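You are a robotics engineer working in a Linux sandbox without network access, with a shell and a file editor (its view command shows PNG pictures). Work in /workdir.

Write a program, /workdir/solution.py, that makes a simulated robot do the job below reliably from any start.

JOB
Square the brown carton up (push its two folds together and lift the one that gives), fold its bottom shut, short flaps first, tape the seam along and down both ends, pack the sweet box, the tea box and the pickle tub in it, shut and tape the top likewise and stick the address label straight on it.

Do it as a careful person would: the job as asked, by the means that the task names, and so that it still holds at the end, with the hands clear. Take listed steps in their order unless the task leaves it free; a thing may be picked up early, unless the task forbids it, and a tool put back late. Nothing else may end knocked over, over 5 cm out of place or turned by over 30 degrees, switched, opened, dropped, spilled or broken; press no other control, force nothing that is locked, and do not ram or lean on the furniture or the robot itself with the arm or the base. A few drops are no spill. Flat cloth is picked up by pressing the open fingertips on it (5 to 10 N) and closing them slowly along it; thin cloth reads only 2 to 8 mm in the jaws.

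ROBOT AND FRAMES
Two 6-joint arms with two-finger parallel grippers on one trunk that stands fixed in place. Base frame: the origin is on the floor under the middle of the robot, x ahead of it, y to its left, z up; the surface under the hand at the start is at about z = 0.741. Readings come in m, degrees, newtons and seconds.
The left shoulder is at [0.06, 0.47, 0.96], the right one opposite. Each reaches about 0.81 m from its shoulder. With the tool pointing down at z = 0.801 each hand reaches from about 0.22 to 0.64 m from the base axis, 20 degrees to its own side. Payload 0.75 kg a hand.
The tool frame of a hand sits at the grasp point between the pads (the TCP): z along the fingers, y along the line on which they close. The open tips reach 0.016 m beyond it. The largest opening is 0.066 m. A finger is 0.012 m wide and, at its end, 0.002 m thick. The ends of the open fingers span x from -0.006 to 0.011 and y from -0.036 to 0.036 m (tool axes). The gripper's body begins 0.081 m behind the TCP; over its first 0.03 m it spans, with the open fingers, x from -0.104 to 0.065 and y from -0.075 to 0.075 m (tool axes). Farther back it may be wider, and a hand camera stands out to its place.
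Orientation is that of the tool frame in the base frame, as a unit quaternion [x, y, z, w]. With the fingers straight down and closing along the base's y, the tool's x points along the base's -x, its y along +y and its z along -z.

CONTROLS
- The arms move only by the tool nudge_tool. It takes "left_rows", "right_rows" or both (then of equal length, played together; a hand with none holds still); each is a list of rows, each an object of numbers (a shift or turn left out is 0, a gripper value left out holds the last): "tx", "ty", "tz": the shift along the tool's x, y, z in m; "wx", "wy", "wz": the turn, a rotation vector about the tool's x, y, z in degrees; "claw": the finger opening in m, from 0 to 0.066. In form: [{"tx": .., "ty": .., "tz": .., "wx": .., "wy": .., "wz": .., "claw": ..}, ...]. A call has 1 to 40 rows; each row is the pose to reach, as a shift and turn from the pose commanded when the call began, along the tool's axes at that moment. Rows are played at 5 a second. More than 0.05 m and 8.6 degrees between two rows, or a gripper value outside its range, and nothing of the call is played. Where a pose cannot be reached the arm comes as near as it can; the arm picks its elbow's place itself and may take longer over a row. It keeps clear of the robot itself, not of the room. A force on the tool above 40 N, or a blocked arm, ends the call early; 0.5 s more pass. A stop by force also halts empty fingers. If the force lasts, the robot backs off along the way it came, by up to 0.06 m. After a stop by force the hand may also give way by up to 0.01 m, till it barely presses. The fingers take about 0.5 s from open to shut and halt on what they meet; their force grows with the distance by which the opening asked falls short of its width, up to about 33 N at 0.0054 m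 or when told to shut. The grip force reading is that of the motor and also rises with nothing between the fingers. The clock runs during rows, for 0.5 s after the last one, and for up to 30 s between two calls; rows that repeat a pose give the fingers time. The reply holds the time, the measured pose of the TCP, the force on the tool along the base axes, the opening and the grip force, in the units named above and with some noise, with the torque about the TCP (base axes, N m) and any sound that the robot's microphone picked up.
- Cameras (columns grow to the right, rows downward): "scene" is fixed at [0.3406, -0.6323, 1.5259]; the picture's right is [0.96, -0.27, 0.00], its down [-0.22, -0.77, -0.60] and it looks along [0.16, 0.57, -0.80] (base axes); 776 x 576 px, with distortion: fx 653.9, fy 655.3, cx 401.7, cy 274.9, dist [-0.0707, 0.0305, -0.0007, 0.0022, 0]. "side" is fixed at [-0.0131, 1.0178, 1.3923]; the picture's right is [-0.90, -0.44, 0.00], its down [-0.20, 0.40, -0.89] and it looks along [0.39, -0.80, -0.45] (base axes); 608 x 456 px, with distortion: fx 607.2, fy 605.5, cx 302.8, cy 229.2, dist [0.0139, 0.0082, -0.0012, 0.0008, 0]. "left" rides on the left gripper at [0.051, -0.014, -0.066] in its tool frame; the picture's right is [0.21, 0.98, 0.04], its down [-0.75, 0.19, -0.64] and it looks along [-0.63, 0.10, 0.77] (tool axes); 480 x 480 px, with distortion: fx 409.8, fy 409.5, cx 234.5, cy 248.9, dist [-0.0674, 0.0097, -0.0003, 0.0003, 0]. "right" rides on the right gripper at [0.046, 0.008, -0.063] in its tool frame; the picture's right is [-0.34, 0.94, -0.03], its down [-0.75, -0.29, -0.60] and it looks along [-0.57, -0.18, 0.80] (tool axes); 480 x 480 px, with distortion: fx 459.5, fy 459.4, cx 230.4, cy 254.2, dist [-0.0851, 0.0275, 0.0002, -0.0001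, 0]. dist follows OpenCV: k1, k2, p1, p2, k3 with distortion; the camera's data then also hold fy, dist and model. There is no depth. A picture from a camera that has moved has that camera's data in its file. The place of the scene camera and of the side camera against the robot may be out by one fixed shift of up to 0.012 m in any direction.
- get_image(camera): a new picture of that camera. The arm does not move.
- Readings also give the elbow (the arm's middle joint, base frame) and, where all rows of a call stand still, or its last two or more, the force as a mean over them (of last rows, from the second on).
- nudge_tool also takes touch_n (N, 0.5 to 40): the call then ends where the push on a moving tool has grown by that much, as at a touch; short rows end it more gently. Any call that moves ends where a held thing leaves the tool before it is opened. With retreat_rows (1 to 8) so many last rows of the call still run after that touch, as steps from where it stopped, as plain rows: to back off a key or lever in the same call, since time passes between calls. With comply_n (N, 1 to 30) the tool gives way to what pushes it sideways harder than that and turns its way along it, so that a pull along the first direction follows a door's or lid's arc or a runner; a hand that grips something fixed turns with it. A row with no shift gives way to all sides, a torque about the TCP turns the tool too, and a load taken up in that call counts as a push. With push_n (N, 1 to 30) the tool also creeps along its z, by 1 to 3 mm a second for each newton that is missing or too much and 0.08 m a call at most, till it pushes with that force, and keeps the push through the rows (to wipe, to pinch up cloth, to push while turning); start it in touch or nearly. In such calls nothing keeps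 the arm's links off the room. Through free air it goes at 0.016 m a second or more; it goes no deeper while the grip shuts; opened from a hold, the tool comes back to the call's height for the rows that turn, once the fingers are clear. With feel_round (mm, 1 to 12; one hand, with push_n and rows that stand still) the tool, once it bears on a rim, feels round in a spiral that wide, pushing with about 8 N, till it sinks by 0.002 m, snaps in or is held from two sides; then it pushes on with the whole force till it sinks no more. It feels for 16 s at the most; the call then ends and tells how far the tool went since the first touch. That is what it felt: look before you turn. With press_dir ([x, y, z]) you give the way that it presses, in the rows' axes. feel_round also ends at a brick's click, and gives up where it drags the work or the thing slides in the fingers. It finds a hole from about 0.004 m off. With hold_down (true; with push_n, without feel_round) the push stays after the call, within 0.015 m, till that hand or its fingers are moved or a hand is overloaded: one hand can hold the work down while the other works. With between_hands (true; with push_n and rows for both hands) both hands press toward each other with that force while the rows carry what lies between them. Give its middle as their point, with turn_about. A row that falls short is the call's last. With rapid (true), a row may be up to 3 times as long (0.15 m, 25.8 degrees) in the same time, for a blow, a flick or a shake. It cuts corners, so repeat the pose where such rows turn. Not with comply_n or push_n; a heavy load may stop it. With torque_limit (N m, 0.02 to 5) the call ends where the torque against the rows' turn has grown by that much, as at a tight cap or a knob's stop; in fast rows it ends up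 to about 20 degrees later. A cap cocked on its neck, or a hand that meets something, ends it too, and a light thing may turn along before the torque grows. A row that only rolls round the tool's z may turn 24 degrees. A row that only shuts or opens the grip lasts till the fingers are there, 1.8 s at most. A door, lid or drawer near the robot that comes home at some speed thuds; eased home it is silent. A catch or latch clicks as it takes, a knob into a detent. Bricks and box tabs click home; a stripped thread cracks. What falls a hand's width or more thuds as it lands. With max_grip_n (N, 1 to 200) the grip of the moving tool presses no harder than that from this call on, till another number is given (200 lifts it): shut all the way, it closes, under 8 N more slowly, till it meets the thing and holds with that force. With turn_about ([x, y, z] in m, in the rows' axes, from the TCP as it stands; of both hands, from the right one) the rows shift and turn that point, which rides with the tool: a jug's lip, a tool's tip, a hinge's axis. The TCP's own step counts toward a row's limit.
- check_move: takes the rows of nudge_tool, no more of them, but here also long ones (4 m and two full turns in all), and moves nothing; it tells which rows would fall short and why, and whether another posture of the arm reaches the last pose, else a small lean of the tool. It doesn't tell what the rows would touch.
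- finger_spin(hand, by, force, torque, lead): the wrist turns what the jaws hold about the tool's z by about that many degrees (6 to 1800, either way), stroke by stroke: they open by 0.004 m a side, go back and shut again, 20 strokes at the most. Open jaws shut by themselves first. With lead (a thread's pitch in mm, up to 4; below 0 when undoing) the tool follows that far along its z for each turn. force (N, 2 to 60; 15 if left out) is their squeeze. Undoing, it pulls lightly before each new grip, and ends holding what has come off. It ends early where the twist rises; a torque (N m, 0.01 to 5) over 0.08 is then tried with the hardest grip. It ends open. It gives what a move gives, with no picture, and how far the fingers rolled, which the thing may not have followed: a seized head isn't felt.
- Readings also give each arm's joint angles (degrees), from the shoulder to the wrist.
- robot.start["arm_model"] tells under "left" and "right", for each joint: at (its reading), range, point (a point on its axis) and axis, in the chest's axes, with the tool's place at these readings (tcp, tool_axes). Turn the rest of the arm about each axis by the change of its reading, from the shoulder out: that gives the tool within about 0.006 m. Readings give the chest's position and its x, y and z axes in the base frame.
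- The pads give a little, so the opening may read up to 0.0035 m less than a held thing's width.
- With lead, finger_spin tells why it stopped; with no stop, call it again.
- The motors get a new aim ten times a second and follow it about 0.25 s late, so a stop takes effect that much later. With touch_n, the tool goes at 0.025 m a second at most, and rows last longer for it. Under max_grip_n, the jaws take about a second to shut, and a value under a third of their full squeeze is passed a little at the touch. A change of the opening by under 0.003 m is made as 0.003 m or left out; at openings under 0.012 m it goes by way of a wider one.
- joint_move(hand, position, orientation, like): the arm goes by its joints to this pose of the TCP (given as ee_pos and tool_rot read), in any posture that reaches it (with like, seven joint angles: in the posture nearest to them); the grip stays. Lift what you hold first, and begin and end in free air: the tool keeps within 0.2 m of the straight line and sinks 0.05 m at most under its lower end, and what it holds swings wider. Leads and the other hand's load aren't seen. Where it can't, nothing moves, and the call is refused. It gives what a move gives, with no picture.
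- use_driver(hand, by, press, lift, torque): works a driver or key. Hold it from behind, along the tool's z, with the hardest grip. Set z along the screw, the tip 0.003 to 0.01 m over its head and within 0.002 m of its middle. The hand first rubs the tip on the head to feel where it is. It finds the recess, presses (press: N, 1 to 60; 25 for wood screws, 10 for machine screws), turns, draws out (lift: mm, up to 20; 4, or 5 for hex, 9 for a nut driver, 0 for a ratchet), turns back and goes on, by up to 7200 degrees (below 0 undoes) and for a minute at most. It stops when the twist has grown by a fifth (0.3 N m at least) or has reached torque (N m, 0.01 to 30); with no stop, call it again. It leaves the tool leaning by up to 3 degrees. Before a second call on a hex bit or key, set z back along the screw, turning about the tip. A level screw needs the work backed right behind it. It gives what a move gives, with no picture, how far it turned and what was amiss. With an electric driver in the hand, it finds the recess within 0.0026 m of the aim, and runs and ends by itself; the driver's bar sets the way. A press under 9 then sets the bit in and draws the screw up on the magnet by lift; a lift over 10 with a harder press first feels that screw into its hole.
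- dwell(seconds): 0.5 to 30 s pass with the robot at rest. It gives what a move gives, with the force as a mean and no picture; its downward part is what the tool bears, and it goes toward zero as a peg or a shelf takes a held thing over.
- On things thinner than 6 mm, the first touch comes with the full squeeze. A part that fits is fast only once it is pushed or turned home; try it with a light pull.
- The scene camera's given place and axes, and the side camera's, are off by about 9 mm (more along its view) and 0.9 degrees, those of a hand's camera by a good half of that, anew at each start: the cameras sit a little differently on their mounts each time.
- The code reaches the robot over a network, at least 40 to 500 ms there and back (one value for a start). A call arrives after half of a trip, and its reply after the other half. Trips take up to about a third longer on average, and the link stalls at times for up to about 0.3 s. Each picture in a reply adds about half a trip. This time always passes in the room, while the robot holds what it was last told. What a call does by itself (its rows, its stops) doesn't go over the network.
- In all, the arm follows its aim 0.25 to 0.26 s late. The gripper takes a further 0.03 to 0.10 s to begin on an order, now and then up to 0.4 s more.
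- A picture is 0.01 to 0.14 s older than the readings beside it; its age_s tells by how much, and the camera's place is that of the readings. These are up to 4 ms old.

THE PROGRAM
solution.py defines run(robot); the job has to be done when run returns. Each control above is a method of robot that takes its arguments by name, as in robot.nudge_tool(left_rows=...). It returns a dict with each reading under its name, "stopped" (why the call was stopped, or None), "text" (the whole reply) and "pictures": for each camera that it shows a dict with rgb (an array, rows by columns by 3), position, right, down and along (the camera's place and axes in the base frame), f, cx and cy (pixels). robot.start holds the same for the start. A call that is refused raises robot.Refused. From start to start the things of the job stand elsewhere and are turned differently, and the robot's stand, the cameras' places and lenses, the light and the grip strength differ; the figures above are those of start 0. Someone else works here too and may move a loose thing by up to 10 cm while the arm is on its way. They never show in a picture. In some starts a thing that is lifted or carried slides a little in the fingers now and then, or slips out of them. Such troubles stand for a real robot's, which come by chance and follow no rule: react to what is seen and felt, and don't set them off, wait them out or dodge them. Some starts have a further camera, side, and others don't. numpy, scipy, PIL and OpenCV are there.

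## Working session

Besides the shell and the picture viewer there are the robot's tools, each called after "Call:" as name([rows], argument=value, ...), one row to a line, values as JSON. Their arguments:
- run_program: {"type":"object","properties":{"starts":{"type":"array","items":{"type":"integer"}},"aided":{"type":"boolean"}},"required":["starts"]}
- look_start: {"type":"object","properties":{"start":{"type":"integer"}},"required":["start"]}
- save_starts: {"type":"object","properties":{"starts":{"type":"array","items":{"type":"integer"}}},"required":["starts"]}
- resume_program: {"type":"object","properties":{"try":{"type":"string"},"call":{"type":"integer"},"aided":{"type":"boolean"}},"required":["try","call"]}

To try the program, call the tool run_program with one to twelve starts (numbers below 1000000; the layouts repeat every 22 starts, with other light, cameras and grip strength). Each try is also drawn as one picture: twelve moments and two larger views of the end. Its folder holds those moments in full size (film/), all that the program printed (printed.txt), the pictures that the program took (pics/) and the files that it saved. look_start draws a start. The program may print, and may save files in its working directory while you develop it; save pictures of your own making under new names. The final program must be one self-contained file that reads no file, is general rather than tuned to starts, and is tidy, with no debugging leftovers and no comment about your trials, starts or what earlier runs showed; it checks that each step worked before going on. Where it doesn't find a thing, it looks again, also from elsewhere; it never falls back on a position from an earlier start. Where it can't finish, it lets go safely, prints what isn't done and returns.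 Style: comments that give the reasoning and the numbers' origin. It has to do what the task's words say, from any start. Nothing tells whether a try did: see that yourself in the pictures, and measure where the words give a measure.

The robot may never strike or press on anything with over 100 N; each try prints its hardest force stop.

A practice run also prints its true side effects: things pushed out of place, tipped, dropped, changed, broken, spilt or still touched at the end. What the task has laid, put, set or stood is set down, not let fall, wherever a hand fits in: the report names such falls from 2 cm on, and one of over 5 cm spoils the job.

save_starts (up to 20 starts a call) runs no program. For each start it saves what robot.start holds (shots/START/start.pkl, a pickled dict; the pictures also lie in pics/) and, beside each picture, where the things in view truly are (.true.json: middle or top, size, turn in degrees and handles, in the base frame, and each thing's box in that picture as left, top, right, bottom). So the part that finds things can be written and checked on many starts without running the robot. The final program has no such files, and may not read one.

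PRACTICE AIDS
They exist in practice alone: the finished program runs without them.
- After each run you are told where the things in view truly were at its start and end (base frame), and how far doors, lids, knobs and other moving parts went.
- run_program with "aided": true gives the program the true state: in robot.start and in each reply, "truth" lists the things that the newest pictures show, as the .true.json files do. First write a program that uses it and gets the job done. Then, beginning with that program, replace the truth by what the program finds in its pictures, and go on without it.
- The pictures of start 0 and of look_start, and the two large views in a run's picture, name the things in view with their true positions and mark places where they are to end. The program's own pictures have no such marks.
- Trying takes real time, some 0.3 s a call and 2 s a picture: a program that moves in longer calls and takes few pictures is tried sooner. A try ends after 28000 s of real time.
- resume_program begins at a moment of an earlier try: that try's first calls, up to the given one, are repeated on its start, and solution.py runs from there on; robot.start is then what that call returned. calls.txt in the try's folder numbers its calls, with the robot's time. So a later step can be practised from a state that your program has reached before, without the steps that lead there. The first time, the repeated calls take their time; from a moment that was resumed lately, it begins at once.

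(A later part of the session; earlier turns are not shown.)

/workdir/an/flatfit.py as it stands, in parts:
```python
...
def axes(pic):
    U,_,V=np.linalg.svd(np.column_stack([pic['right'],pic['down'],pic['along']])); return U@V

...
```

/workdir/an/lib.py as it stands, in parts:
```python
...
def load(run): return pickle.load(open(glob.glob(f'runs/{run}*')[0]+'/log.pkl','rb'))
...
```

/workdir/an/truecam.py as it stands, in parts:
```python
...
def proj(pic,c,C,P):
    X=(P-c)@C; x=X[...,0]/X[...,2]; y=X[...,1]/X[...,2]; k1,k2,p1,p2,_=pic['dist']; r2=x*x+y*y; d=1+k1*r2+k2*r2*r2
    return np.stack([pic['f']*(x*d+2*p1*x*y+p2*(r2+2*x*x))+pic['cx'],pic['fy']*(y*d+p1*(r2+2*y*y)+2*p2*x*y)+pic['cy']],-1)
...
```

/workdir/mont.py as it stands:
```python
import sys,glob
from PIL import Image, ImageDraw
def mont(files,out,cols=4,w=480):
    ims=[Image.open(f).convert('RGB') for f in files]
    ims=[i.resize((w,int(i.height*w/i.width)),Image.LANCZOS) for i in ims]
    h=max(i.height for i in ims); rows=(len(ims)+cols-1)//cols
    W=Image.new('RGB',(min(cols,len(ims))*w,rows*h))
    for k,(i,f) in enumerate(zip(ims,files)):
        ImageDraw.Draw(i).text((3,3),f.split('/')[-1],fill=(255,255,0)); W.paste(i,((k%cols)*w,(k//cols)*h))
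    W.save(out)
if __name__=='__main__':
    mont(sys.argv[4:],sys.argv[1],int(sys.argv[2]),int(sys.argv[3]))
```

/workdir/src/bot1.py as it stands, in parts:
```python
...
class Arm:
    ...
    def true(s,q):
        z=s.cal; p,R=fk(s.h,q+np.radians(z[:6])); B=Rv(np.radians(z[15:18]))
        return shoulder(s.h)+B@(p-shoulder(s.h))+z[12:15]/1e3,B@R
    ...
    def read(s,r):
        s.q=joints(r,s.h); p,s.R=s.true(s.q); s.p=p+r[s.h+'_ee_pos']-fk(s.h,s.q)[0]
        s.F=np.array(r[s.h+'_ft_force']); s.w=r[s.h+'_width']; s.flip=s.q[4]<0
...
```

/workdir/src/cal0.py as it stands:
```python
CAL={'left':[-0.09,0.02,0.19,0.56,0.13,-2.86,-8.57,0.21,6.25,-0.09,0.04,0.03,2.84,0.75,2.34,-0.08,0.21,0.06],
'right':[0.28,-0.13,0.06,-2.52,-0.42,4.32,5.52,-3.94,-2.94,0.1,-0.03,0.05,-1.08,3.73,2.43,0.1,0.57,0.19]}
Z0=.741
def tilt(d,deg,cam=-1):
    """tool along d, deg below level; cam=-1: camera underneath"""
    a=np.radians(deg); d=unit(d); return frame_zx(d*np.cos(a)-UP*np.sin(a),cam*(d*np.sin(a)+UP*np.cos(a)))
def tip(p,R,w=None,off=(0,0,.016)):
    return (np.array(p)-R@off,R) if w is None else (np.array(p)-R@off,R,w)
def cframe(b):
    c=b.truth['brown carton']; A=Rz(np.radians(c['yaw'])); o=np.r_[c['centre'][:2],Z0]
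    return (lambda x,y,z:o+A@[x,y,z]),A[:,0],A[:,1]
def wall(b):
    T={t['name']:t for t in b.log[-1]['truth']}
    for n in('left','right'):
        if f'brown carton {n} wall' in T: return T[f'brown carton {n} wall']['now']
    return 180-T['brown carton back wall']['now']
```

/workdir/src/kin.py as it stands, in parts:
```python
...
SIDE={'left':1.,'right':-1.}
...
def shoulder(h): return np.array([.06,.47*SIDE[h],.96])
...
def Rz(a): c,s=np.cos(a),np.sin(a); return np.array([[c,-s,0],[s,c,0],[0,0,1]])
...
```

View /workdir/start0/pics/000_scene.png

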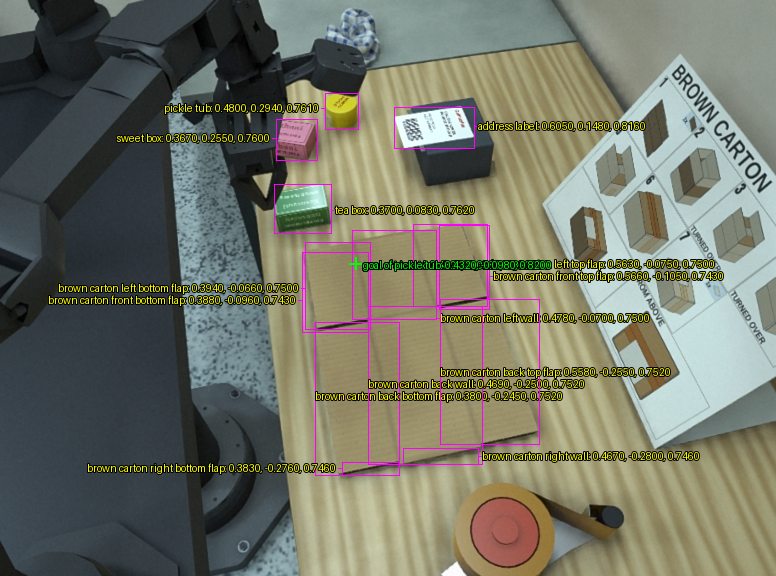

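```bash
cd /workdir && cat exp/e3.py exp/e5.py an/lib.py res.py; ls v runs runs/004_start0 runs/004_start0/p; cat runs/004_start0/log.txt | head -70
```

```text
def main(b):
    b.move(left=([.4,.2,.96],tilt([0,-1,0],45)),right=([.4,-.12,.9],tilt([1,0,0],90)))
    for w in(.066,0):
        for yaw in((0,45,90,135,180) if w else (180,90,0,-45,-90)):
            b.move(right=([.4,-.12,.9],tilt(rot(UP,yaw)@[1,0,0],90),w),hold=1); b.pic('left')
    b.move(right=([.4,-.12,.9],tilt([1,0,0],90),.066))
    c=b.truth['brown carton']; A=Rz(np.radians(c['yaw'])); o=np.r_[c['centre'][:2],Z0]; a,u=A[:,0],A[:,1]
    P=lambda x,y,z:o+A@[x,y,z]
    RL=tilt(a,70); RR=tilt(-a,70)
    b.move(left=tip(P(-.115,0,.1),RL,.066),right=tip(P(.275,0,.12),RR,.066))
    b.move(left=tip(P(-.115,0,.012),RL),right=tip(P(.275,0,.012),RR)); b.show('above'); b.settle('left','right'); b.show('settled')
    b.pic('scene','side','left','right')
    for z in(.008,.004,0,-.004,-.008,-.012,-.016,-.008,0,.004):
        b.move(left=tip(P(-.115,0,z),RL),right=tip(P(.275,0,z),RR),hold=2); b.show(f'z{z}')
    b.move(left=tip(P(-.113,0,.001),RL),right=tip(P(.275,0,.002),RR))
    for x in(.265,.26,.255,.25,.245):
        b.move(right=tip(P(x,0,.002),RR),hold=2); b.show(f'x{x}'); b.carton()
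    b.pic('scene')
    for th in(5,10,20,30,45,60,75,90):
        t=np.radians(th); RR=tilt(-a,max(70-th,25))
        b.move(right=tip(P(.105+.14*np.cos(t),0,.14*np.sin(t)),RR),step=.008); b.show(f'th{th}'); b.carton()
        if th in(20,45,90): b.pic('side','scene')
    b.dwell(2); b.carton()
    for th in(80,70,60,45):
        t=np.radians(th)
        b.move(right=tip(P(.105+.14*np.cos(t),0,.14*np.sin(t)),RR),step=.008); b.carton(f'back{th}')
    b.dwell(5); b.carton(); b.pic('scene')
def main(b):
    P,a,u=cframe(b)
    RL=tilt(a,72,1); RR=tilt(-a,60); CL=(.011,0,.016); CR=(-.001,0,.016)
    b.jmove('right',*tip(P(.275,0,.15),RR))
    b.jmove('left',*tip(P(-.11,0,.15),RL)); b.pic('scene')
    b.move(left=tip(P(-.109,0,.012),RL,None,CL),right=tip(P(.265,0,.015),RR,None,CR),hold=3); b.show('above'); b.settle('left','right'); b.show('settled')
    b.move(left=tip(P(-.109,0,-.002),RL,None,CL),hold=2); b.show('down',LL_)
    for z in(.013,.011,.009,.007):
        P,a,u=cframe(b)
        b.move(right=tip(P(.265,0,z),RR,None,CR),hold=2); b.settle('right'); b.show(f'z{z}',RR_)
        for x,l in((.245,0),(.24,0),(.24,.01),(.23,.01),(.22,.01),(.21,.01),(.21,.02)):
            b.move(right=tip(P(x,0,z+l),RR,None,CR),step=.005,hold=1); b.show(f'{x} {l} {wall(b)} {b.truth["brown carton"]["centre"]}',RR_)
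            if wall(b)>4: break
        b.show('',LL_)
        if wall(b)>4: break
        b.move(right=tip(P(.265,0,z),RR,None,CR),step=.01)
    b.pic('left','right','scene')
exec(open('an/flatfit.py').read().split("if __name__")[0])
exec(open('src/cal0.py').read())
import glob
def load(run): return pickle.load(open(glob.glob(f'runs/{run}*')[0]+'/log.pkl','rb'))
def camof(e):
    h,pic=next(iter(e['pictures'].items()))
    if h not in SIDE:
        x=np.array({'scene':[6.09,5.12,-1.39,-.17,.54,.3],'side':[12.3,4.57,-12.09,-.23,-.38,-.41]}[h])
        return pic,pic['position']+x[:3]/1e3,Rv(np.radians(x[3:]))@axes(pic)
    a=e['arms'][h]; R=fk(h,a['q'])[1]; p=np.array(e['last'][h+'_ee_pos']); z=a['cal']
    return pic,a['p']+a['R']@(R.T@(pic['position']-p)+z[6:9]/1e3),a['R']@Rv(np.radians(z[9:12]))@R.T@axes(pic)
def ortho(e,o,ex,ey,xr,yr,res=.0005,grid=.02,gamma=.6):
    pic,c,C=camof(e); xs=np.arange(*xr,res); ys=np.arange(*yr,res)[::-1]
    uv=proj(pic,c,C,o+xs[None,:,None]*np.array(ex)+ys[:,None,None]*np.array(ey)).astype(np.float32)
    im=cv2.remap((255*(pic['rgb']/255.)**gamma).astype(np.uint8),uv[...,0],uv[...,1],cv2.INTER_CUBIC); g=im.copy()
    for x in np.arange(np.ceil(xr[0]/grid)*grid,xr[1],grid):
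        i=int(round((x-xr[0])/res)); cv2.line(g,(i,0),(i,9999),(0,255,255)); cv2.putText(im,f'{x*1000:.0f}',(i+2,12),0,.35,(255,0,0)); cv2.putText(g,f'{x*1000:.0f}',(i+2,12),0,.35,(255,0,0))
    for y in np.arange(np.ceil(yr[0]/grid)*grid,yr[1],grid):
        i=int(round((ys[0]-y)/res)); cv2.line(g,(0,i),(9999,i),(0,255,255)); cv2.putText(im,f'{y*1000:.0f}',(2,i-2),0,.35,(255,0,0)); cv2.putText(g,f'{y*1000:.0f}',(2,i-2),0,.35,(255,0,0))
    return cv2.addWeighted(im,.65,g,.35,0)
def out(ims,name='v/a.png'): cv2.imwrite(name,np.hstack(ims)[...,::-1])
import sys,pickle,glob
L=pickle.load(open(glob.glob(f'runs/{sys.argv[1]}*')[0]+'/log.pkl','rb'))
e=[e for e in L if e['n']==int(sys.argv[2])][-1]
pickle.dump({k:v for k,v in e.items() if k!='pictures'},open('resume.pkl','wb')); print(e['kind'],e['last']['time'])
runs:
002_start0
003_start0
003_start5
004_start0
005_start0
006_start0

runs/004_start0:
calls.txt
film
film.png
log.pkl
log.txt
p
pics
printed.txt
solution.py

runs/004_start0/p:
003_left.png
005_left.png
007_left.png
009_left.png
011_left.png
013_left.png
015_left.png
017_left.png
019_left.png
021_left.png
026_scene.png
027_side.png
028_left.png
029_right.png
046_scene.png
050_side.png
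051_scene.png
054_side.png
055_scene.png
059_side.png
060_scene.png
067_scene.png

v:
a.png
b.png
TEXT ['left_mean force: [-4.97, 1.37, -0.14]', 'right_mean force: [-0.87, -0.1, 1.74]']
TEXT ['left_mean force: [-5.12, 1.02, -0.02]', 'right_mean force: [-2.65, -2.24, -0.14]']
above #24 t=37.5 l p=[0.486,0.015,0.783] e=[3.1,-5.7,15.4] er=[-1.0,-0.9,0.3] F=[0.7,-0.9,2.3] T=[0.07,0.02,0.04] w=0.066 q=[42,59,49,18,58,-56]
above #24 t=37.5 r p=[0.468,-0.378,0.778] e=[6.2,2.6,10.2] er=[1.0,-1.1,-0.2] F=[1.7,1.1,2.7] T=[0.02,0.07,0.03] w=0.066 q=[2,30,108,34,43,-113]
settled #25 t=38.4 l p=[0.483,0.017,0.773] e=[0.1,-3.4,4.6] er=[-1.2,-0.9,-0.1] F=[0.5,-1.0,1.8] T=[0.12,0.04,0.05] w=0.066 q=[42,59,51,18,56,-57]
settled #25 t=38.4 r p=[0.465,-0.377,0.77] e=[2.5,2.7,1.6] er=[1.0,-1.2,0.0] F=[0.9,-0.2,2.0] T=[-0.02,0.1,-0.03] w=0.066 q=[2,31,109,35,42,-114]
TEXT ['left_mean force: [-4.1, 3.01, 2.12]', 'right_mean force: [0.64, 0.27, 2.34]']
z0.008 #30 t=40.7 l p=[0.482,0.018,0.765] e=[-1.4,-2.2,1.3] er=[-0.8,-0.5,-0.2] F=[-4.0,3.6,1.8] T=[0.08,0.04,0.04] w=0.066 q=[42,60,51,18,56,-57]
z0.008 #30 t=40.7 r p=[0.464,-0.377,0.764] e=[2.1,3.4,0.2] er=[1.3,-1.1,-0.1] F=[0.5,1.0,2.1] T=[-0.01,0.1,0.06] w=0.066 q=[2,32,109,36,41,-115]
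TEXT ['left_mean force: [-4.99, 4.24, 1.86]', 'right_mean force: [-0.42, 0.36, 3.3]']
z0.004 #31 t=42.0 l p=[0.483,0.018,0.763] e=[-0.3,-2.5,2.5] er=[-1.1,-0.7,-0.1] F=[-4.5,2.9,2.0] T=[0.09,0.06,0.06] w=0.066 q=[42,60,51,18,56,-57]
z0.004 #31 t=42.0 r p=[0.464,-0.377,0.761] e=[1.9,3.6,1.4] er=[1.3,-1.1,-0.2] F=[0.5,1.0,4.0] T=[-0.08,0.01,-0.01] w=0.0659 q=[2,32,109,36,41,-115]
TEXT ['left_mean force: [-8.63, 7.33, 3.61]', 'right_mean force: [-4.39, 0.9, 8.13]']
z0 #32 t=43.3 l p=[0.484,0.017,0.761] e=[0.2,-3.1,4.7] er=[-1.1,-0.6,-0.1] F=[-9.3,7.7,3.9] T=[0.02,0.0,0.0] w=0.066 q=[42,60,51,18,56,-57]
z0 #32 t=43.3 r p=[0.465,-0.376,0.76] e=[2.9,4.3,3.9] er=[1.3,-1.5,0.2] F=[-4.3,0.0,7.9] T=[-0.31,-0.32,0.01] w=0.0657 q=[2,32,109,37,40,-116]
TEXT ['left_mean force: [-10.42, 9.44, 7.26]', 'right_mean force: [-5.83, -1.83, 15.17]']
z-0.004 #33 t=44.6 l p=[0.484,0.017,0.761] e=[0.9,-3.3,8.7] er=[-1.2,-0.6,-0.2] F=[-10.1,9.3,7.5] T=[0.07,0.21,-0.04] w=0.066 q=[42,61,51,19,56,-58]
z-0.004 #33 t=44.6 r p=[0.466,-0.376,0.76] e=[3.5,4.5,7.7] er=[1.2,-1.7,-0.0] F=[-6.4,-0.7,15.5] T=[-0.32,0.28,0.14] w=0.066 q=[2,32,109,37,40,-116]
TEXT ['left_mean force: [-11.86, 12.65, 11.64]', 'right_mean force: [-12.48, -3.08, 24.56]']
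z-0.008 #34 t=45.9 l p=[0.485,0.016,0.76] e=[1.9,-4.5,12.1] er=[-1.4,-0.6,-0.1] F=[-12.5,11.8,11.3] T=[0.11,0.4,-0.15] w=0.066 q=[42,61,50,19,56,-58]
z-0.008 #34 t=45.9 r p=[0.466,-0.376,0.76] e=[3.9,4.3,11.5] er=[1.4,-1.7,0.2] F=[-12.2,-2.9,25.5] T=[-0.58,0.38,0.07] w=0.066 q=[2,33,109,37,40,-116]
TEXT ['left_mean force: [-12.12, 13.07, 15.47]', 'right_mean force: [-15.91, -3.82, 30.31]']
z-0.012 #35 t=47.1 l p=[0.485,0.016,0.76] e=[2.1,-4.5,15.9] er=[-1.5,-0.4,-0.1] F=[-13.7,13.6,16.9] T=[0.26,0.61,-0.21] w=0.066 q=[42,61,50,19,56,-58]
z-0.012 #35 t=47.1 r p=[0.466,-0.376,0.759] e=[4.0,4.4,15.4] er=[1.5,-1.8,0.2] F=[-14.5,-4.0,30.0] T=[-0.58,0.67,0.18] w=0.066 q=[2,33,109,37,40,-117]
TEXT ['left_mean force: [-14.33, 15.94, 19.43]', 'right_mean force: [-18.86, -4.9, 37.28]', 'stops so far: 1, the hardest at 42 N', 'stopped in row 3 (right hand): the force on the tool passed its limit at 42 N (the readings are from after the stop); the commanded pose is now the measured one']
STOP stopped in row 3 (right hand): the force on the tool passed its limit at 42 N (the readings are from after the stop); the commanded pose is now the measured one
z-0.016 #36 t=48.3 l p=[0.485,0.016,0.76] e=[0.0,0.0,0.0] er=[0.0,0.0,0.0] F=[1.5,0.5,4.8] T=[0.07,0.18,-0.1] w=0.066 q=[42,61,50,19,56,-58]
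z-0.016 #36 t=48.3 r p=[0.466,-0.375,0.76] e=[0.0,0.0,0.0] er=[0.0,0.0,0.0] F=[-0.9,-0.1,6.0] T=[-0.26,0.08,0.12] w=0.066 q=[2,33,109,38,40,-117]
TEXT ['left_mean force: [0.38, -0.71, 17.73]', 'right_mean force: [-5.84, 1.01, 29.49]', 'stops so far: 1, the hardest at 42 N']
z-0.008 #37 t=49.5 l p=[0.485,0.016,0.76] e=[2.2,-4.4,12.4] er=[-2.1,-1.0,0.4] F=[-3.6,2.7,18.5] T=[0.02,0.69,0.01] w=0.066 q=[42,60,52,19,54,-58]
z-0.008 #37 t=49.5 r p=[0.466,-0.376,0.759] e=[4.1,4.0,11.3] er=[0.8,-1.4,-0.7] F=[-7.5,1.2,30.6] T=[-0.32,0.49,0.04] w=0.066 q=[2,33,109,36,40,-114]
TEXT ['left_mean force: [2.89, -3.54, 5.55]', 'right_mean force: [4.49, 3.56, 9.34]', 'stops so far: 1, the hardest at 42 N']
z0 #38 t=50.8 l p=[0.485,0.016,0.761] e=[1.6,-4.3,5.0] er=[-1.6,-1.1,0.5] F=[4.0,-4.7,5.2] T=[-0.11,0.25,0.04] w=0.0658 q=[42,60,52,19,54,-57]
z0 #38 t=50.8 r p=[0.466,-0.376,0.759] e=[3.5,4.1,3.3] er=[0.6,-1.3,-0.8] F=[5.5,3.9,7.7] T=[0.07,0.26,-0.03] w=0.0658 q=[2,32,109,36,40,-114]
TEXT ['left_mean force: [7.8, -8.01, 2.27]', 'right_mean force: [7.08, 3.69, 3.63]', 'stops so far: 1, the hardest at 42 N']
z0.004 #39 t=52.1 l p=[0.485,0.017,0.761] e=[1.4,-3.3,1.2] er=[-1.4,-1.1,0.5] F=[7.1,-7.8,0.7] T=[-0.14,0.08,0.12] w=0.0657 q=[42,60,52,18,54,-57]
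z0.004 #39 t=52.1 r p=[0.465,-0.377,0.76] e=[2.4,3.5,-0.5] er=[0.3,-1.2,-0.6] F=[7.1,3.8,3.8] T=[-0.05,0.01,-0.08] w=0.0656 q=[2,32,109,35,40,-114]
TEXT ['stops so far: 1, the hardest at 42 N']
TEXT ['left_mean force: [-7.04, 7.31, 11.86]', 'right_mean force: [-6.42, -3.92, 15.18]', 'stops so far: 1, the hardest at 42 N']
x0.265 #41 t=54.2 l p=[0.485,0.017,0.761] e=[1.8,-1.5,3.8] er=[-1.1,-0.9,0.2] F=[-7.7,6.1,12.4] T=[0.06,0.33,-0.1] w=0.066 q=[42,60,51,18,55,-57]
x0.265 #41 t=54.2 r p=[0.465,-0.377,0.759] e=[2.4,-6.6,1.1] er=[0.1,-0.9,-0.8] F=[-5.3,-4.0,15.8] T=[-0.22,0.37,0.19] w=0.066 q=[3,32,109,35,40,-113]
 #41 CARTON [0.477, -0.1, 0.743] yaw -93.0 tilt 0 wall 2.0 2.0 botLRFB [0, ?, 0, 0.0] top [0, ?, 0, 0.0]
TEXT ['left_mean force: [-6.98, 7.13, 11.94]', 'right_mean force: [-5.78, -6.72, 17.2]', 'stops so far: 1, the hardest at 42 N']
x0.26 #42 t=55.5 l p=[0.485,0.017,0.761] e=[1.9,-1.5,3.8] er=[-1.1,-0.9,0.2] F=[-6.1,7.3,11.9] T=[0.07,0.38,-0.07] w=0.066 q=[42,60,51,18,55,-57]
x0.26 #42 t=55.5 r p=[0.465,-0.377,0.759] e=[2.2,-11.6,1.1] er=[0.0,-0.9,-1.0] F=[-6.6,-6.4,17.0] T=[-0.26,0.52,0.4] w=0.066 q=[3,32,109,35,40,-113]
 #42 CARTON [0.477, -0.1, 0.743] yaw -93.0 tilt 0 wall 2.0 2.0 botLRFB [0, ?, 0, 0.0] top [0, ?, 0, 0.0]
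TEXT ['left_mean force: [-6.55, 6.48, 11.57]', 'right_mean force: [-6.52, -9.27, 20.15]', 'stops so far: 1, the hardest at 42 N']
x0.255 #43 t=56.8 l p=[0.485,0.017,0.761] e=[1.9,-1.5,3.8] er=[-1.1,-0.9,0.2] F=[-7.5,6.3,10.9] T=[0.08,0.36,-0.07] w=0.066 q=[42,60,51,18,55,-57]
x0.255 #43 t=56.8 r p=[0.465,-0.377,0.759] e=[1.9,-16.7,1.1] er=[-0.1,-0.8,-1.2] F=[-6.0,-9.2,20.0] T=[-0.33,0.66,0.55] w=0.066 q=[3,32,109,34,40,-112]
 #43 CARTON [0.477, -0.1, 0.743] yaw -93.0 tilt 0 wall 2.0 2.0 botLRFB [0, ?, 0, 0.0] top [0, ?, 0, 0.0]
TEXT ['left_mean force: [-6.24, 6.93, 11.74]', 'right_mean force: [-8.98, -12.06, 21.83]', 'stops so far: 1, the hardest at 42 N']
x0.25 #44 t=58.0 l p=[0.485,0.017,0.761] e=[1.9,-1.5,3.7] er=[-1.1,-0.9,0.2] F=[-6.9,5.5,12.5] T=[0.11,0.41,-0.1] w=0.066 q=[42,60,51,18,55,-57]
x0.25 #44 t=58.0 r p=[0.465,-0.377,0.759] e=[1.8,-21.6,1.2] er=[-0.3,-0.9,-1.3] F=[-8.9,-11.6,22.0] T=[-0.41,0.67,0.62] w=0.066 q=[3,32,109,34,40,-112]
 #44 CARTON [0.477, -0.1, 0.743] yaw -93.0 tilt 0 wall 2.0 2.0 botLRFB [0, ?, 0, 0.0] top [0, ?, 0, 0.0]
TEXT ['left_mean force: [-6.58, 6.85, 12.02]', 'right_mean force: [-10.95, -13.78, 22.75]', 'stops so far: 1, the hardest at 42 N']
x0.245 #45 t=59.3 l p=[0.485,0.017,0.761] e=[1.8,-1.3,3.9] er=[-1.1,-0.9,0.2] F=[-6.3,6.3,12.6] T=[0.1,0.37,-0.07] w=0.066 q=[42,60,51,18,55,-57]
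x0.245 #45 t=59.3 r p=[0.466,-0.376,0.759] e=[2.0,-26.2,1.1] er=[-0.4,-0.6,-2.0] F=[-11.1,-14.5,22.1] T=[-0.32,0.81,0.55] w=0.066 q=[3,32,109,34,40,-111]
 #45 CARTON [0.477, -0.1, 0.743] yaw -93.0 tilt 0 wall 2.0 2.0 botLRFB [0, ?, 0, 0.0] top [0, ?, 0, 0.0]
TEXT ['stops so far: 1, the hardest at 42 N']
th5 #47 t=60.7 l p=[0.485,0.017,0.761] e=[1.5,-1.2,4.1] er=[-1.1,-0.9,0.1] F=[-7.3,8.2,12.8] T=[0.01,0.47,-0.08] w=0.066 q=[42,60,51,18,55,-57]
th5 #47 t=60.7 r p=[0.461,-0.359,0.762] e=[-2.6,-8.3,-5.7] er=[-0.7,-0.5,-0.2] F=[3.4,-3.2,-1.0] T=[-0.1,-0.02,0.05] w=0.066 q=[3,33,109,41,41,-118]
 #47 CARTON [0.478, -0.096, 0.743] yaw -94.0 tilt 0 wall 2.0 2.0 botLRFB [0, ?, 0, 0.0] top [0, ?, 0, 0.0]
TEXT ['stops so far: 1, the hardest at 42 N']
th10 #48 t=61.9 l p=[0.485,0.017,0.761] e=[1.5,-1.2,4.1] er=[-1.1,-0.9,0.1] F=[-5.4,8.1,13.9] T=[0.05,0.46,-0.08] w=0.066 q=[42,60,51,18,55,-57]
th10 #48 t=61.9 r p=[0.459,-0.36,0.769] e=[-4.9,-9.1,-10.1] er=[-0.8,-0.1,-0.3] F=[4.9,-2.9,-3.9] T=[-0.14,-0.05,0.16] w=0.066 q=[1,32,110,47,44,-124]
 #48 CARTON [0.478, -0.096, 0.745] yaw -93.0 tilt 1 wall 2.0 2.0 botLRFB [0, ?, 0, 0.0] top [0, ?, 0, 0.0]
TEXT ['stops so far: 1, the hardest at 42 N']
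th20 #49 t=63.3 l p=[0.485,0.017,0.761] e=[1.5,-1.3,4.0] er=[-1.1,-0.9,0.1] F=[-6.9,7.2,12.0] T=[0.05,0.42,-0.08] w=0.066 q=[42,60,51,18,55,-57]
th20 #49 t=63.3 r p=[0.461,-0.36,0.79] e=[-3.2,-13.8,-11.6] er=[-1.1,-0.1,-1.0] F=[4.3,-6.5,-3.3] T=[-0.16,0.03,0.27] w=0.066 q=[-3,32,110,56,52,-133]
 #49 CARTON [0.478, -0.096, 0.752] yaw -93.0 tilt 5 wall 2.0 2.0 botLRFB [0, ?, 0, 0.0] top [0, ?, 0, 0.0]
```

```bash
cd /workdir && python3 -c "
import json
for t in json.load(open('shots/0/pics/000_scene.true.json')) if True else []:
    print({k:v for k,v in t.items() if k not in ('box','pixels')})
" 2>&1 | cut -c1-420 || ls shots/0 shots/0/pics
```

```text
Traceback (most recent call last):
  File "<string>", line 4, in <module>
    print({k:v for k,v in t.items() if k not in ('box','pixels')})
                          ^^^^^^^
AttributeError: 'str' object has no attribute 'items'
```

```bash
cd /workdir && python3 -c "
import json
d=json.load(open('shots/0/pics/000_scene.true.json'))
print(d.keys())
for k in d:
    if isinstance(d[k],list) and isinstance(d[k][0],dict):
        for t in d[k]:
            if 'flap' in t['name'] and 'left bottom' not in t['name']: continue
            print(t)
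    else: print(k,d[k])
" 2>&1 | cut -c1-700; grep CARTON runs/004_start0/log.txt | tail -14; ls pics | head -30
```

```text
dict_keys(['time_s', 'things'])
time_s 0.0
{'name': 'brown carton', 'centre': [0.477, -0.1, 0.743], 'size': [0.21, 0.101, 0.004], 'yaw': -93.0, 'tilt': 0, 'foot_top_z': [0.741, 0.745]}
{'name': 'sweet box', 'centre': [0.367, 0.255, 0.76], 'size': [0.103, 0.055, 0.037], 'yaw': -28.0, 'tilt': 0, 'foot_top_z': [0.741, 0.778], 'box': [276, 119, 317, 160]}
{'name': 'brown carton inside', 'top': [0.432, -0.098, 0.82], 'size': [0.198, 0.138], 'yaw': -93.0}
{'name': 'tea box', 'centre': [0.37, 0.083, 0.762], 'size': [0.082, 0.051, 0.041], 'yaw': 177.0, 'tilt': 0, 'foot_top_z': [0.741, 0.782], 'box': [274, 184, 331, 233]}
{'name': 'pickle tub', 'centre': [0.48, 0.294, 0.761], 'size': [0.057, 0.057, 0.04], 'yaw': -135.0, 'tilt': 0, 'foot_top_z': [0.741, 0.781], 'box': [325, 93, 358, 129]}
{'name': 'address label', 'centre': [0.605, 0.148, 0.816], 'size': [0.076, 0.114, 0.0], 'yaw': -93.0, 'tilt': 0, 'foot_top_z': [0.816, 0.817], 'box': [394, 107, 474, 148]}
{'name': 'brown carton left bottom flap', 'centre': [0.394, -0.066, 0.75], 'handles': [[0.363, -0.088, 0.75]], 'moves': 'turns', 'axis': [-0.05, -1.0, 0.03], 'pivot': [0.432, -0.068, 0.75], 'now': 0.0, 'shut_open': [90.0, 0.0], 'box': [305, 242, 370, 329]}
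{'name': 'brown carton left wall', 'centre': [0.478, -0.07, 0.75], 'moves': 'turns', 'axis': [-1.0, 0.05, 0.0], 'pivot': [0.474, -0.145, 0.75], 'now': 2.0, 'shut_open': [90.0, 0.0], 'box': [352, 230, 436, 319]}
{'name': 'brown carton back wall', 'centre': [0.469, -0.25, 0.752], 'moves': 'turns', 'axis': [-1.0, 0.05, 0.0], 'pivot': [0.464, -0.355, 0.75], 'now': 178.0, 'shut_open': [90.0, 0.0], 'box': [368, 306, 482, 464]}
{'name': 'brown carton right wall', 'centre': [0.467, -0.28, 0.746], 'moves': 'turns', 'axis': [-1.0, 0.05, 0.0], 'pivot': [0.471, -0.205, 0.745], 'now': 2.0, 'shut_open': [90.0, 0.0], 'box': [403, 448, 478, 464]}
 #47 CARTON [0.478, -0.096, 0.743] yaw -94.0 tilt 0 wall 2.0 2.0 botLRFB [0, ?, 0, 0.0] top [0, ?, 0, 0.0]
 #48 CARTON [0.478, -0.096, 0.745] yaw -93.0 tilt 1 wall 2.0 2.0 botLRFB [0, ?, 0, 0.0] top [0, ?, 0, 0.0]
 #49 CARTON [0.478, -0.096, 0.752] yaw -93.0 tilt 5 wall 2.0 2.0 botLRFB [0, ?, 0, 0.0] top [0, ?, 0, 0.0]
 #52 CARTON [0.478, -0.095, 0.758] yaw -93.0 tilt 8 wall 2.0 2.0 botLRFB [0, -0, 0, ?] top [0, -0, 0, ?]
 #53 CARTON [0.48, -0.095, 0.743] yaw -93.0 tilt 0 wall 36.4 36.4 botLRFB [0, -0, 0, ?] top [0, -0, 0, 0.0]
 #56 CARTON [0.48, -0.096, 0.743] yaw -93.0 tilt 0 wall 51.7 51.7 botLRFB [0, -0, 0, ?] top [0, -0, 0, 0.0]
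 #57 CARTON [0.48, -0.096, 0.744] yaw -93.0 tilt 0 wall 68.4 68.4 botLRFB [0, -0, 0, ?] top [0, -0, 0, 0.0]
 #58 CARTON [0.496, -0.083, 0.743] yaw -92.0 tilt 0 wall 69.1 69.1 botLRFB [0, -0, 0, ?] top [0, -0, 0.1, 0.0]
 #61 CARTON [0.496, -0.083, 0.743] yaw -92.0 tilt 0 wall 69.1 69.1 botLRFB [0, -0, 0, ?] top [0, -0, 0.1, 0.0]
back80 #62 CARTON [0.493, -0.084, 0.743] yaw -95.0 tilt 0 wall 68.8 68.8 botLRFB [0, -0, 0, ?] top [0, -0, 0.1, 0.0]
back70 #63 CARTON [0.495, -0.082, 0.761] yaw -93.0 tilt 10 wall 42.8 42.8 botLRFB [0, -0, 0, 0.0] top [0, -0, 0.1, 0.0]
back60 #64 CARTON [0.495, -0.083, 0.752] yaw -94.0 tilt 5 wall 42.6 42.6 botLRFB [0, -0, 0, 0.0] top [0, -0, 0.1, 0.0]
back45 #65 CARTON [0.494, -0.083, 0.743] yaw -94.0 tilt 0 wall 38.8 38.8 botLRFB [0, -0, 0, 0.0] top [0, -0, 0.1, ?]
 #66 CARTON [0.494, -0.083, 0.743] yaw -94.0 tilt 0 wall 38.6 38.6 botLRFB [0, -0, 0, 0.0] top [0, -0, 0.1, ?]
```

```bash
cd /workdir && ls runs/002_start0/pics | tr '\n' ' '; cat exp/e1.py
```

```text
000_left.json 000_left.png 000_right.json 000_right.png 000_scene.json 000_scene.png 000_side.json 000_side.png 002_right.json 002_right.png 005_right.json 005_right.png 008_right.json 008_right.png 010_right.json 010_right.png 012_right.json 012_right.png 015_right.json 015_right.png 017_right.json 017_right.png 020_right.json 020_right.png 022_right.json 022_right.png 024_right.json 024_right.png 027_right.json 027_right.png 029_right.json 029_right.png 030_scene.json 030_scene.png def run(robot):
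    print(os.getcwd(), os.listdir('.'), [m for m in dir(robot) if not m.startswith('_')])
    b=Bot(robot)
    print(type(robot.start.get('truth')))
    t0=time.time()
    R=frame([0,0,-1],[0,1,0])
    r=b.move(right=([0.45,-0.45,1.03],R)); print(r['text']); print(list(r), list(r['pictures'])); b.show('a'); print(time.time()-t0)
    r=robot.get_image(camera='right'); print(r['text'], list(r)); b.note(r); print(time.time()-t0)
    print(b.truth.get('red tape gun'))
    g=np.array(b.truth['red tape gun']['centre'])
    print(robot.check_move(right_rows=[dict(tx=0.1),dict(tx=-0.8)])['text'])
    def lookat(h,target,d,dist,up):
        pic=robot.start['pictures'][h]; p0=np.array(robot.start[h+'_ee_pos']); R0=Rot.from_quat(robot.start[h+'_tool_rot']).as_matrix()
        C=R0.T@np.column_stack([pic['right'],pic['down'],pic['along']]); c=R0.T@(pic['position']-p0)
        Rt=frame_zx(d,up)@frame_zx(C[:,2],[1,0,0]).T
        p=np.array(target)-unit(d)*dist-Rt@c
        b.move(**{h:(p,Rt)}); b.show('look',[h]); b.pic(h)
    lookat('right',g,[0.1,0,-1],0.3,[-1,0,0])
    lookat('right',g+[0.09,0.06,0],[0.1,0,-1],0.18,[-1,0,0])
    lookat('right',g+[0.09,0.06,0],[0.6,0,-1],0.2,[-1,0,0])
    lookat('right',g+[0.09,0.06,0],[0.3,-0.9,-1],0.2,[-1,1,0])
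    lookat('right',g+[0.09,0.06,0],[-0.5,-0.9,-0.8],0.2,[0,1,0])
    lookat('right',g+[0.09,0.06,0],[0.1,0,-1],0.25,[-1,0,0])
    lookat('right',g+[0.09,0.06,0],[0.0,0.9,-0.8],0.2,[0,-1,0])
    lookat('right',g+[0.09,0.06,0],[-0.7,0.7,-0.8],0.2,[1,-1,0])
    lookat('right',g+[0.09,0.06,0],[0.0,0.9,-0.8],0.3,[0,-1,0])
    b.move(right=([0.5,-0.3,1.05],R)); b.pic('right')
    lookat('right',[0.77,-0.3,0.87],[1,0,-0.8],0.33,[-1,0,-1])
    b.pic('scene')
    print(time.time()-t0)
```

```bash
cd /workdir && P=runs/002_start0/pics; python3 mont.py v/a.png 3 480 $P/005_right.png $P/008_right.png $P/012_right.png $P/020_right.png $P/024_right.png $P/029_right.png
```

```text
(no output)
```

View /workdir/v/a.png

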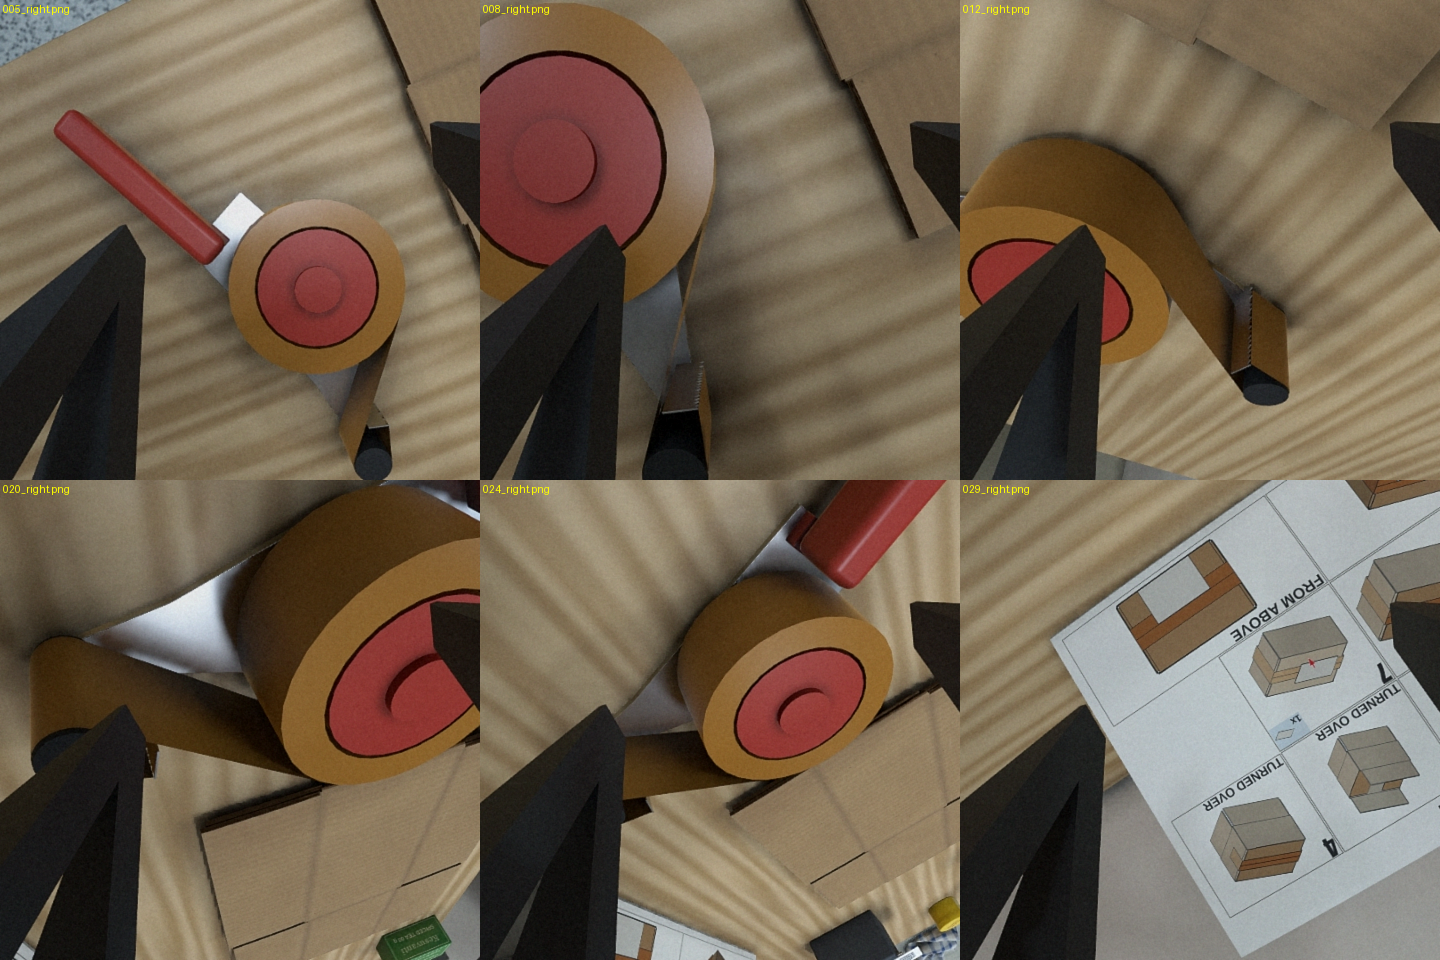

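```bash
cd /workdir && cat an/flatfit.py | head -80; cat an/truecam.py | head -30; cat > an/layouts.py <<'E'
exec(open('an/lib.py').read())
import json
ims=[]
for s in range(20):
    st=pickle.load(open(f'shots/{s}/start.pkl','rb')); T={}
    for f in glob.glob(f'shots/{s}/pics/*.true.json'):
        for t in json.load(open(f))['things']: T[t['name']]=t
    z=T['brown carton']['foot_top_z'][0]; res=.004
    ys=np.arange(.55,-.95,-res); xs=np.arange(1.0,0,-res)
    P=np.stack(np.broadcast_arrays(xs[:,None],ys[None,:],z),-1)
    pic=st['pictures']['scene']; uv=proj(pic,np.array(pic['position']),axes(pic),P).astype(np.float32)
    im=cv2.remap(pic['rgb'],uv[...,0],uv[...,1],cv2.INTER_AREA)
    px=lambda p:(int((.55-p[1])/res),int((1-p[0])/res))
    for n in('sweet box','tea box','pickle tub','label feeder','red tape gun','leaflet','brown carton'):
        if n in T:
            t=T[n]; A=Rz(np.radians(t['yaw']))
            cv2.polylines(im,[np.array([px(t['centre']+A@[i*t['size'][0]/2,j*t['size'][1]/2,0]) for i,j in((1,1),(1,-1),(-1,-1),(-1,1))])],True,(255,0,255))
    for h in SIDE: cv2.circle(im,px(shoulder(h)),int(.6/res),(0,255,255)); cv2.circle(im,px(shoulder(h)),4,(0,255,255),-1)
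    cv2.putText(im,str(s),(5,20),0,.7,(255,255,0),2); ims.append(im)
cv2.imwrite('v/a.png',np.vstack([np.hstack(ims[i:i+4]) for i in range(0,20,4)])[...,::-1])
E
python3 an/layouts.py
```

```text
exec(open('an/truecam.py').read().split('def solve')[0])
from scipy.ndimage import map_coordinates
def flat_segments():
    # (a0,u0,a1,u1,kind) a: to the right from the front wall's middle; interior lies to the left of direction
    zl=lambda a: .0058+.0052*min(1,(a+.105)/.15)
    G=.0035; out=[]
    def add(a0,u0,a1,u1,kind,inward=(0,0)):
        n=max(1,round(np.hypot(a1-a0,u1-u0)/.022))
        for k in range(n):
            t=(k+np.linspace(.1,.9,9))/n; a=a0+(a1-a0)*t; u=u0+(u1-u0)*t
            out.append((np.column_stack([a,u,[zl(x) for x in a]]),kind,np.array([*inward,0.])))
    for s in(1,-1):
        add(-.105+G,s*.1215,.045-G,s*.1215,'e',(0,-s)); add(.045+G,s*.1255,.255-G,s*.1255,'e',(0,-s))
        add(-.105+G,s*.05,-.105+G,s*.12,'e',(1,0)); add(.255-G,s*.054,.255-G,s*.124,'e',(-1,0))
        add(.045-G,s*.052,.045-G,s*.12,'e',(-1,0)); add(.045+G,s*.052,.045+G,s*.12,'e',(1,0))
        add(-.1,s*.0465,.04,s*.0465,'l',(0,1)); add(.05,s*.0505,.25,s*.0505,'l',(0,1))
    add(-.105,-.044,-.105,.044,'e',(1,0)); add(.255,-.046,.255,.046,'e',(-1,0)); add(.045,-.042,.045,.042,'l',(1,0))
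    return np.array([o[0] for o in out]),np.array([o[1]=='e' for o in out]),np.array([o[2] for o in out])
def axes(pic):
    U,_,V=np.linalg.svd(np.column_stack([pic['right'],pic['down'],pic['along']])); return U@V

def feats(rgb):
    l=np.log(cv2.GaussianBlur(rgb.astype(np.float32),(0,0),.6)+8)
    return np.dstack([l.mean(2),2*(l[...,0]-l[...,2]),3*(l[...,0]-l[...,1])])
def samp(F,uv):
    sh=uv.shape[:-1]; m=uv.reshape(-1,sh[-1],2).astype(np.float32)
    return cv2.remap(F,m[...,0],m[...,1],cv2.INTER_LINEAR,borderMode=cv2.BORDER_CONSTANT,borderValue=(np.nan,)*3).reshape(*sh,-1)
def scores(pic,F,c,C,P,ise,inw,R):
    uv=proj(pic,c,C,P); t=uv[:,-1]-uv[:,0]; n=t[:,::-1]*[1,-1]/np.linalg.norm(t,axis=1)[:,None]
    s=((proj(pic,c,C,P[:,4]+inw*.001)-uv[:,4])*n).sum(1); n*=-np.sign(s)[:,None]; ppm=abs(s)
    M=10; d=np.arange(-R-M,R+M+1)
    pr=samp(F,uv[:,:,None]+d[:,None]*n[:,None,None]).mean(1)
    at=lambda k: pr[:,M+k:M+k+2*R+1]
    g=np.linalg.norm(at(1)-at(-1),axis=2); un=np.linalg.norm((at(-2)+at(-3))/2-(at(-5)+at(-6)+at(-7))/3,axis=2)
    e=np.log1p(g/.03)*np.exp(-(un/(.08+.2*g))**2)*(at(-3)[...,1]>.5)*(at(-3)[...,0]>4)
    w=np.clip(np.round(ppm*3.5),2,8).astype(int); i=np.arange(len(P))[:,None]; j=M+np.arange(2*R+1)
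    l=np.minimum(pr[i,j+w[:,None],0],pr[i,j-w[:,None],0])-(at(0)*2+at(1)+at(-1))[...,0]/4
    l2=(pr[i,j+w[:,None],0]+pr[i,j-w[:,None],0])/2-(at(0)*2+at(1)+at(-1))[...,0]/4
    l=np.log1p(np.clip(l2,0,.2)/.03)*(l>0)*(at(0)[...,1]>.5)*(l2<.3)
    return np.nan_to_num(np.where(ise[:,None],e,l)),uv[:,4],n
def fitcam(pic,P,ise,inw,rng=7):
    F=feats(pic['rgb']); c=pic['position']; C0=axes(pic); x=np.zeros(6)
    cam=lambda x:(c+x[:3]/1e3,Rv(np.radians(x[3:]))@C0)
    keep=((P[:,4]-c)@C0)[:,2]/np.linalg.norm(P[:,4]-c,axis=1)>.7; P,ise,inw=P[keep],ise[keep],inw[keep]
    for R,span,st in((70,rng,.35),(30,2.5,.25)):
        S,uv,n=scores(pic,F,*cam(x),P,ise,inw,R); S=cv2.dilate(S,np.ones((1,7)))
        J=np.array([((proj(pic,*cam(x+np.r_[0,0,0,C0[:,k]*.1]),P[:,4])-uv)*n).sum(1)*10 for k in range(3)])
        g=np.arange(-span,span+.01,st); G=np.array(np.meshgrid(g,g,g[::2])).reshape(3,-1).T
        sc=S[np.arange(len(P)),np.clip(np.round(G@J).astype(int)+R,0,2*R)].sum(1)
        x[3:]+=C0@G[sc.argmax()]
    for R in(12,8,5,3,3):
        S,uv,n=scores(pic,F,*cam(x),P,ise,inw,R); k=np.clip(S.argmax(1),1,2*R-1); i=np.arange(len(P))
        a,b,d=S[i,k-1],S[i,k],S[i,k+1]; off=k-R+np.clip(.5*(a-d)/np.minimum(a-2*b+d,-1e-6),-.5,.5); w=np.clip(b-.4,0,1)*(b>=a)*(b>=d)
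        tgt=(uv*n).sum(1)+off
        s=least_squares(lambda x:np.r_[((proj(pic,*cam(x),P[:,4])*n).sum(1)-tgt)*w,x[:3]*.01*R],x,loss='cauchy',f_scale=R/4); x=s.x
    r=s.fun[:-3]; good=(w>.3)&(abs(r)<1.2*w)
    im=pic['rgb'].copy()
    for p,gd in zip(proj(pic,*cam(x),P),good): cv2.line(im,tuple(p[1].round().astype(int)),tuple(p[-2].round().astype(int)),(0,255,0) if gd else (255,0,0),1)
    return x,s.jac,good.sum(),(w>.3).sum(),np.median(abs(r[w>.3])),im
if __name__=='__main__':
    import sys
    run=sys.argv[1]
    L=pickle.load(open(f'runs/{run}/log.pkl','rb')); T={}
    for e in L:
        for t in e['truth']: T[t['name']]=t
    def f(g):
        P=panels(T,np.r_[g,np.zeros(6)]); return np.concatenate([P[n].mean(0)-T[n]['centre'] for n in P if n in T and n.startswith('brown')])*1e3
    g=least_squares(f,np.zeros(3)).x; c=T['brown carton']; R=Rz(np.radians(c['yaw']+g[2])); o=np.array(c['centre'])+[g[0]/1e3,g[1]/1e3,0]
    P,ise,inw=flat_segments(); P=P@R.T+o; inw=inw@R.T; out=[]; ims=[]
    for e in L:
        if e['kind']!='pic': continue
        h,pic=next(iter(e['pictures'].items()))
        x,J,ng,nw,med,im=fitcam(pic,P,ise,inw,7 if h in SIDE else 2); print(h,x,ng,nw,round(med,2)); ims.append(cv2.resize(im,(240,240),interpolation=cv2.INTER_AREA))
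        out.append(dict(h=h,x=x,J=J,ok=ng/max(nw,1),n=ng,last=e['last'],cmd=e['cmd'],pic={k:v for k,v in pic.items() if k!='rgb'}))
    pickle.dump(out,open(f'an/{run}_cams.pkl','wb'))
exec(open('src/kin.py').read())
from scipy.optimize import least_squares
np.set_printoptions(linewidth=200,suppress=True,precision=2)
def proj(pic,c,C,P):
    X=(P-c)@C; x=X[...,0]/X[...,2]; y=X[...,1]/X[...,2]; k1,k2,p1,p2,_=pic['dist']; r2=x*x+y*y; d=1+k1*r2+k2*r2*r2
    return np.stack([pic['f']*(x*d+2*p1*x*y+p2*(r2+2*x*x))+pic['cx'],pic['fy']*(y*d+p1*(r2+2*y*y)+2*p2*x*y)+pic['cy']],-1)
S=np.array([[i,j,k] for i in(-.5,.5) for j in(-.5,.5) for k in(-.5,.5)])
def panels(T,g):
    c=T['brown carton']; yaw=np.radians(c['yaw']+g[2]); R=Rz(yaw); o=np.array(c['centre'])+[g[0]/1e3,g[1]/1e3,0]
    gap,fl,fs,dz,th,hs=g[3]/1e3+.003,g[4]/1e3+.075,g[5]/1e3+.075,g[6]/1e3+.004,np.radians(2+g[7]),.0465+g[8]/1e3
    rise=.15*np.sin(th); out={}
    for n,a,z,l,sl,hh,f in(('front',0,0,.21,0,.0505,fl),('right',.18,rise/2,.15,th,hs,fs),('back',.15,rise+dz,.21,0,.0505,fl),('left',-.03,rise/2+dz,.15,th,hs,fs)):
        M=Ry(-sl)
        out['brown carton '+n+' wall' if n!='front' else 'brown carton']=((S*[l,2*hh,.004])@M.T+[a,0,z])@R.T+o
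        for e,s in(('top',1),('bottom',-1)): out[f'brown carton {n} {e} flap']=((S*[l-2*gap,f,.004])@M.T+[a,s*(hh+f/2),z])@R.T+o
    for k,n in enumerate(('tea box','sweet box','address label')):
        t=T[n]; out[n]=(S*t['size'])@Rz(np.radians(t['yaw'])).T+t['centre']
    return out
def solve(run):
    L=pickle.load(open(f'runs/{run}/log.pkl','rb')); T={}
    for e in L:
        for t in e['truth']: T[t['name']]=t
    E=[(e,*next(iter(e['pictures'].items()))) for e in L if e['kind']=='pic']
    def res(x,e,pic,P):
        C=Rv(x[3:]/100)@np.column_stack([pic['right'],pic['down'],pic['along']]); c=pic['position']+x[:3]/1e3; r=[]
        H,W=pic['rgb'].shape[:2]
        for t in e['truth']:
            if 'box' in t and t['name'] in P:
                uv=proj(pic,c,C,P[t['name']]); ok=(uv>-20.5).all(1)&(uv<[W+20,H+20]).all(1)
                r+=list(np.r_[uv[ok].min(0),uv[ok].max(0)]-t['box']) if ok.any() else [10]*4
```

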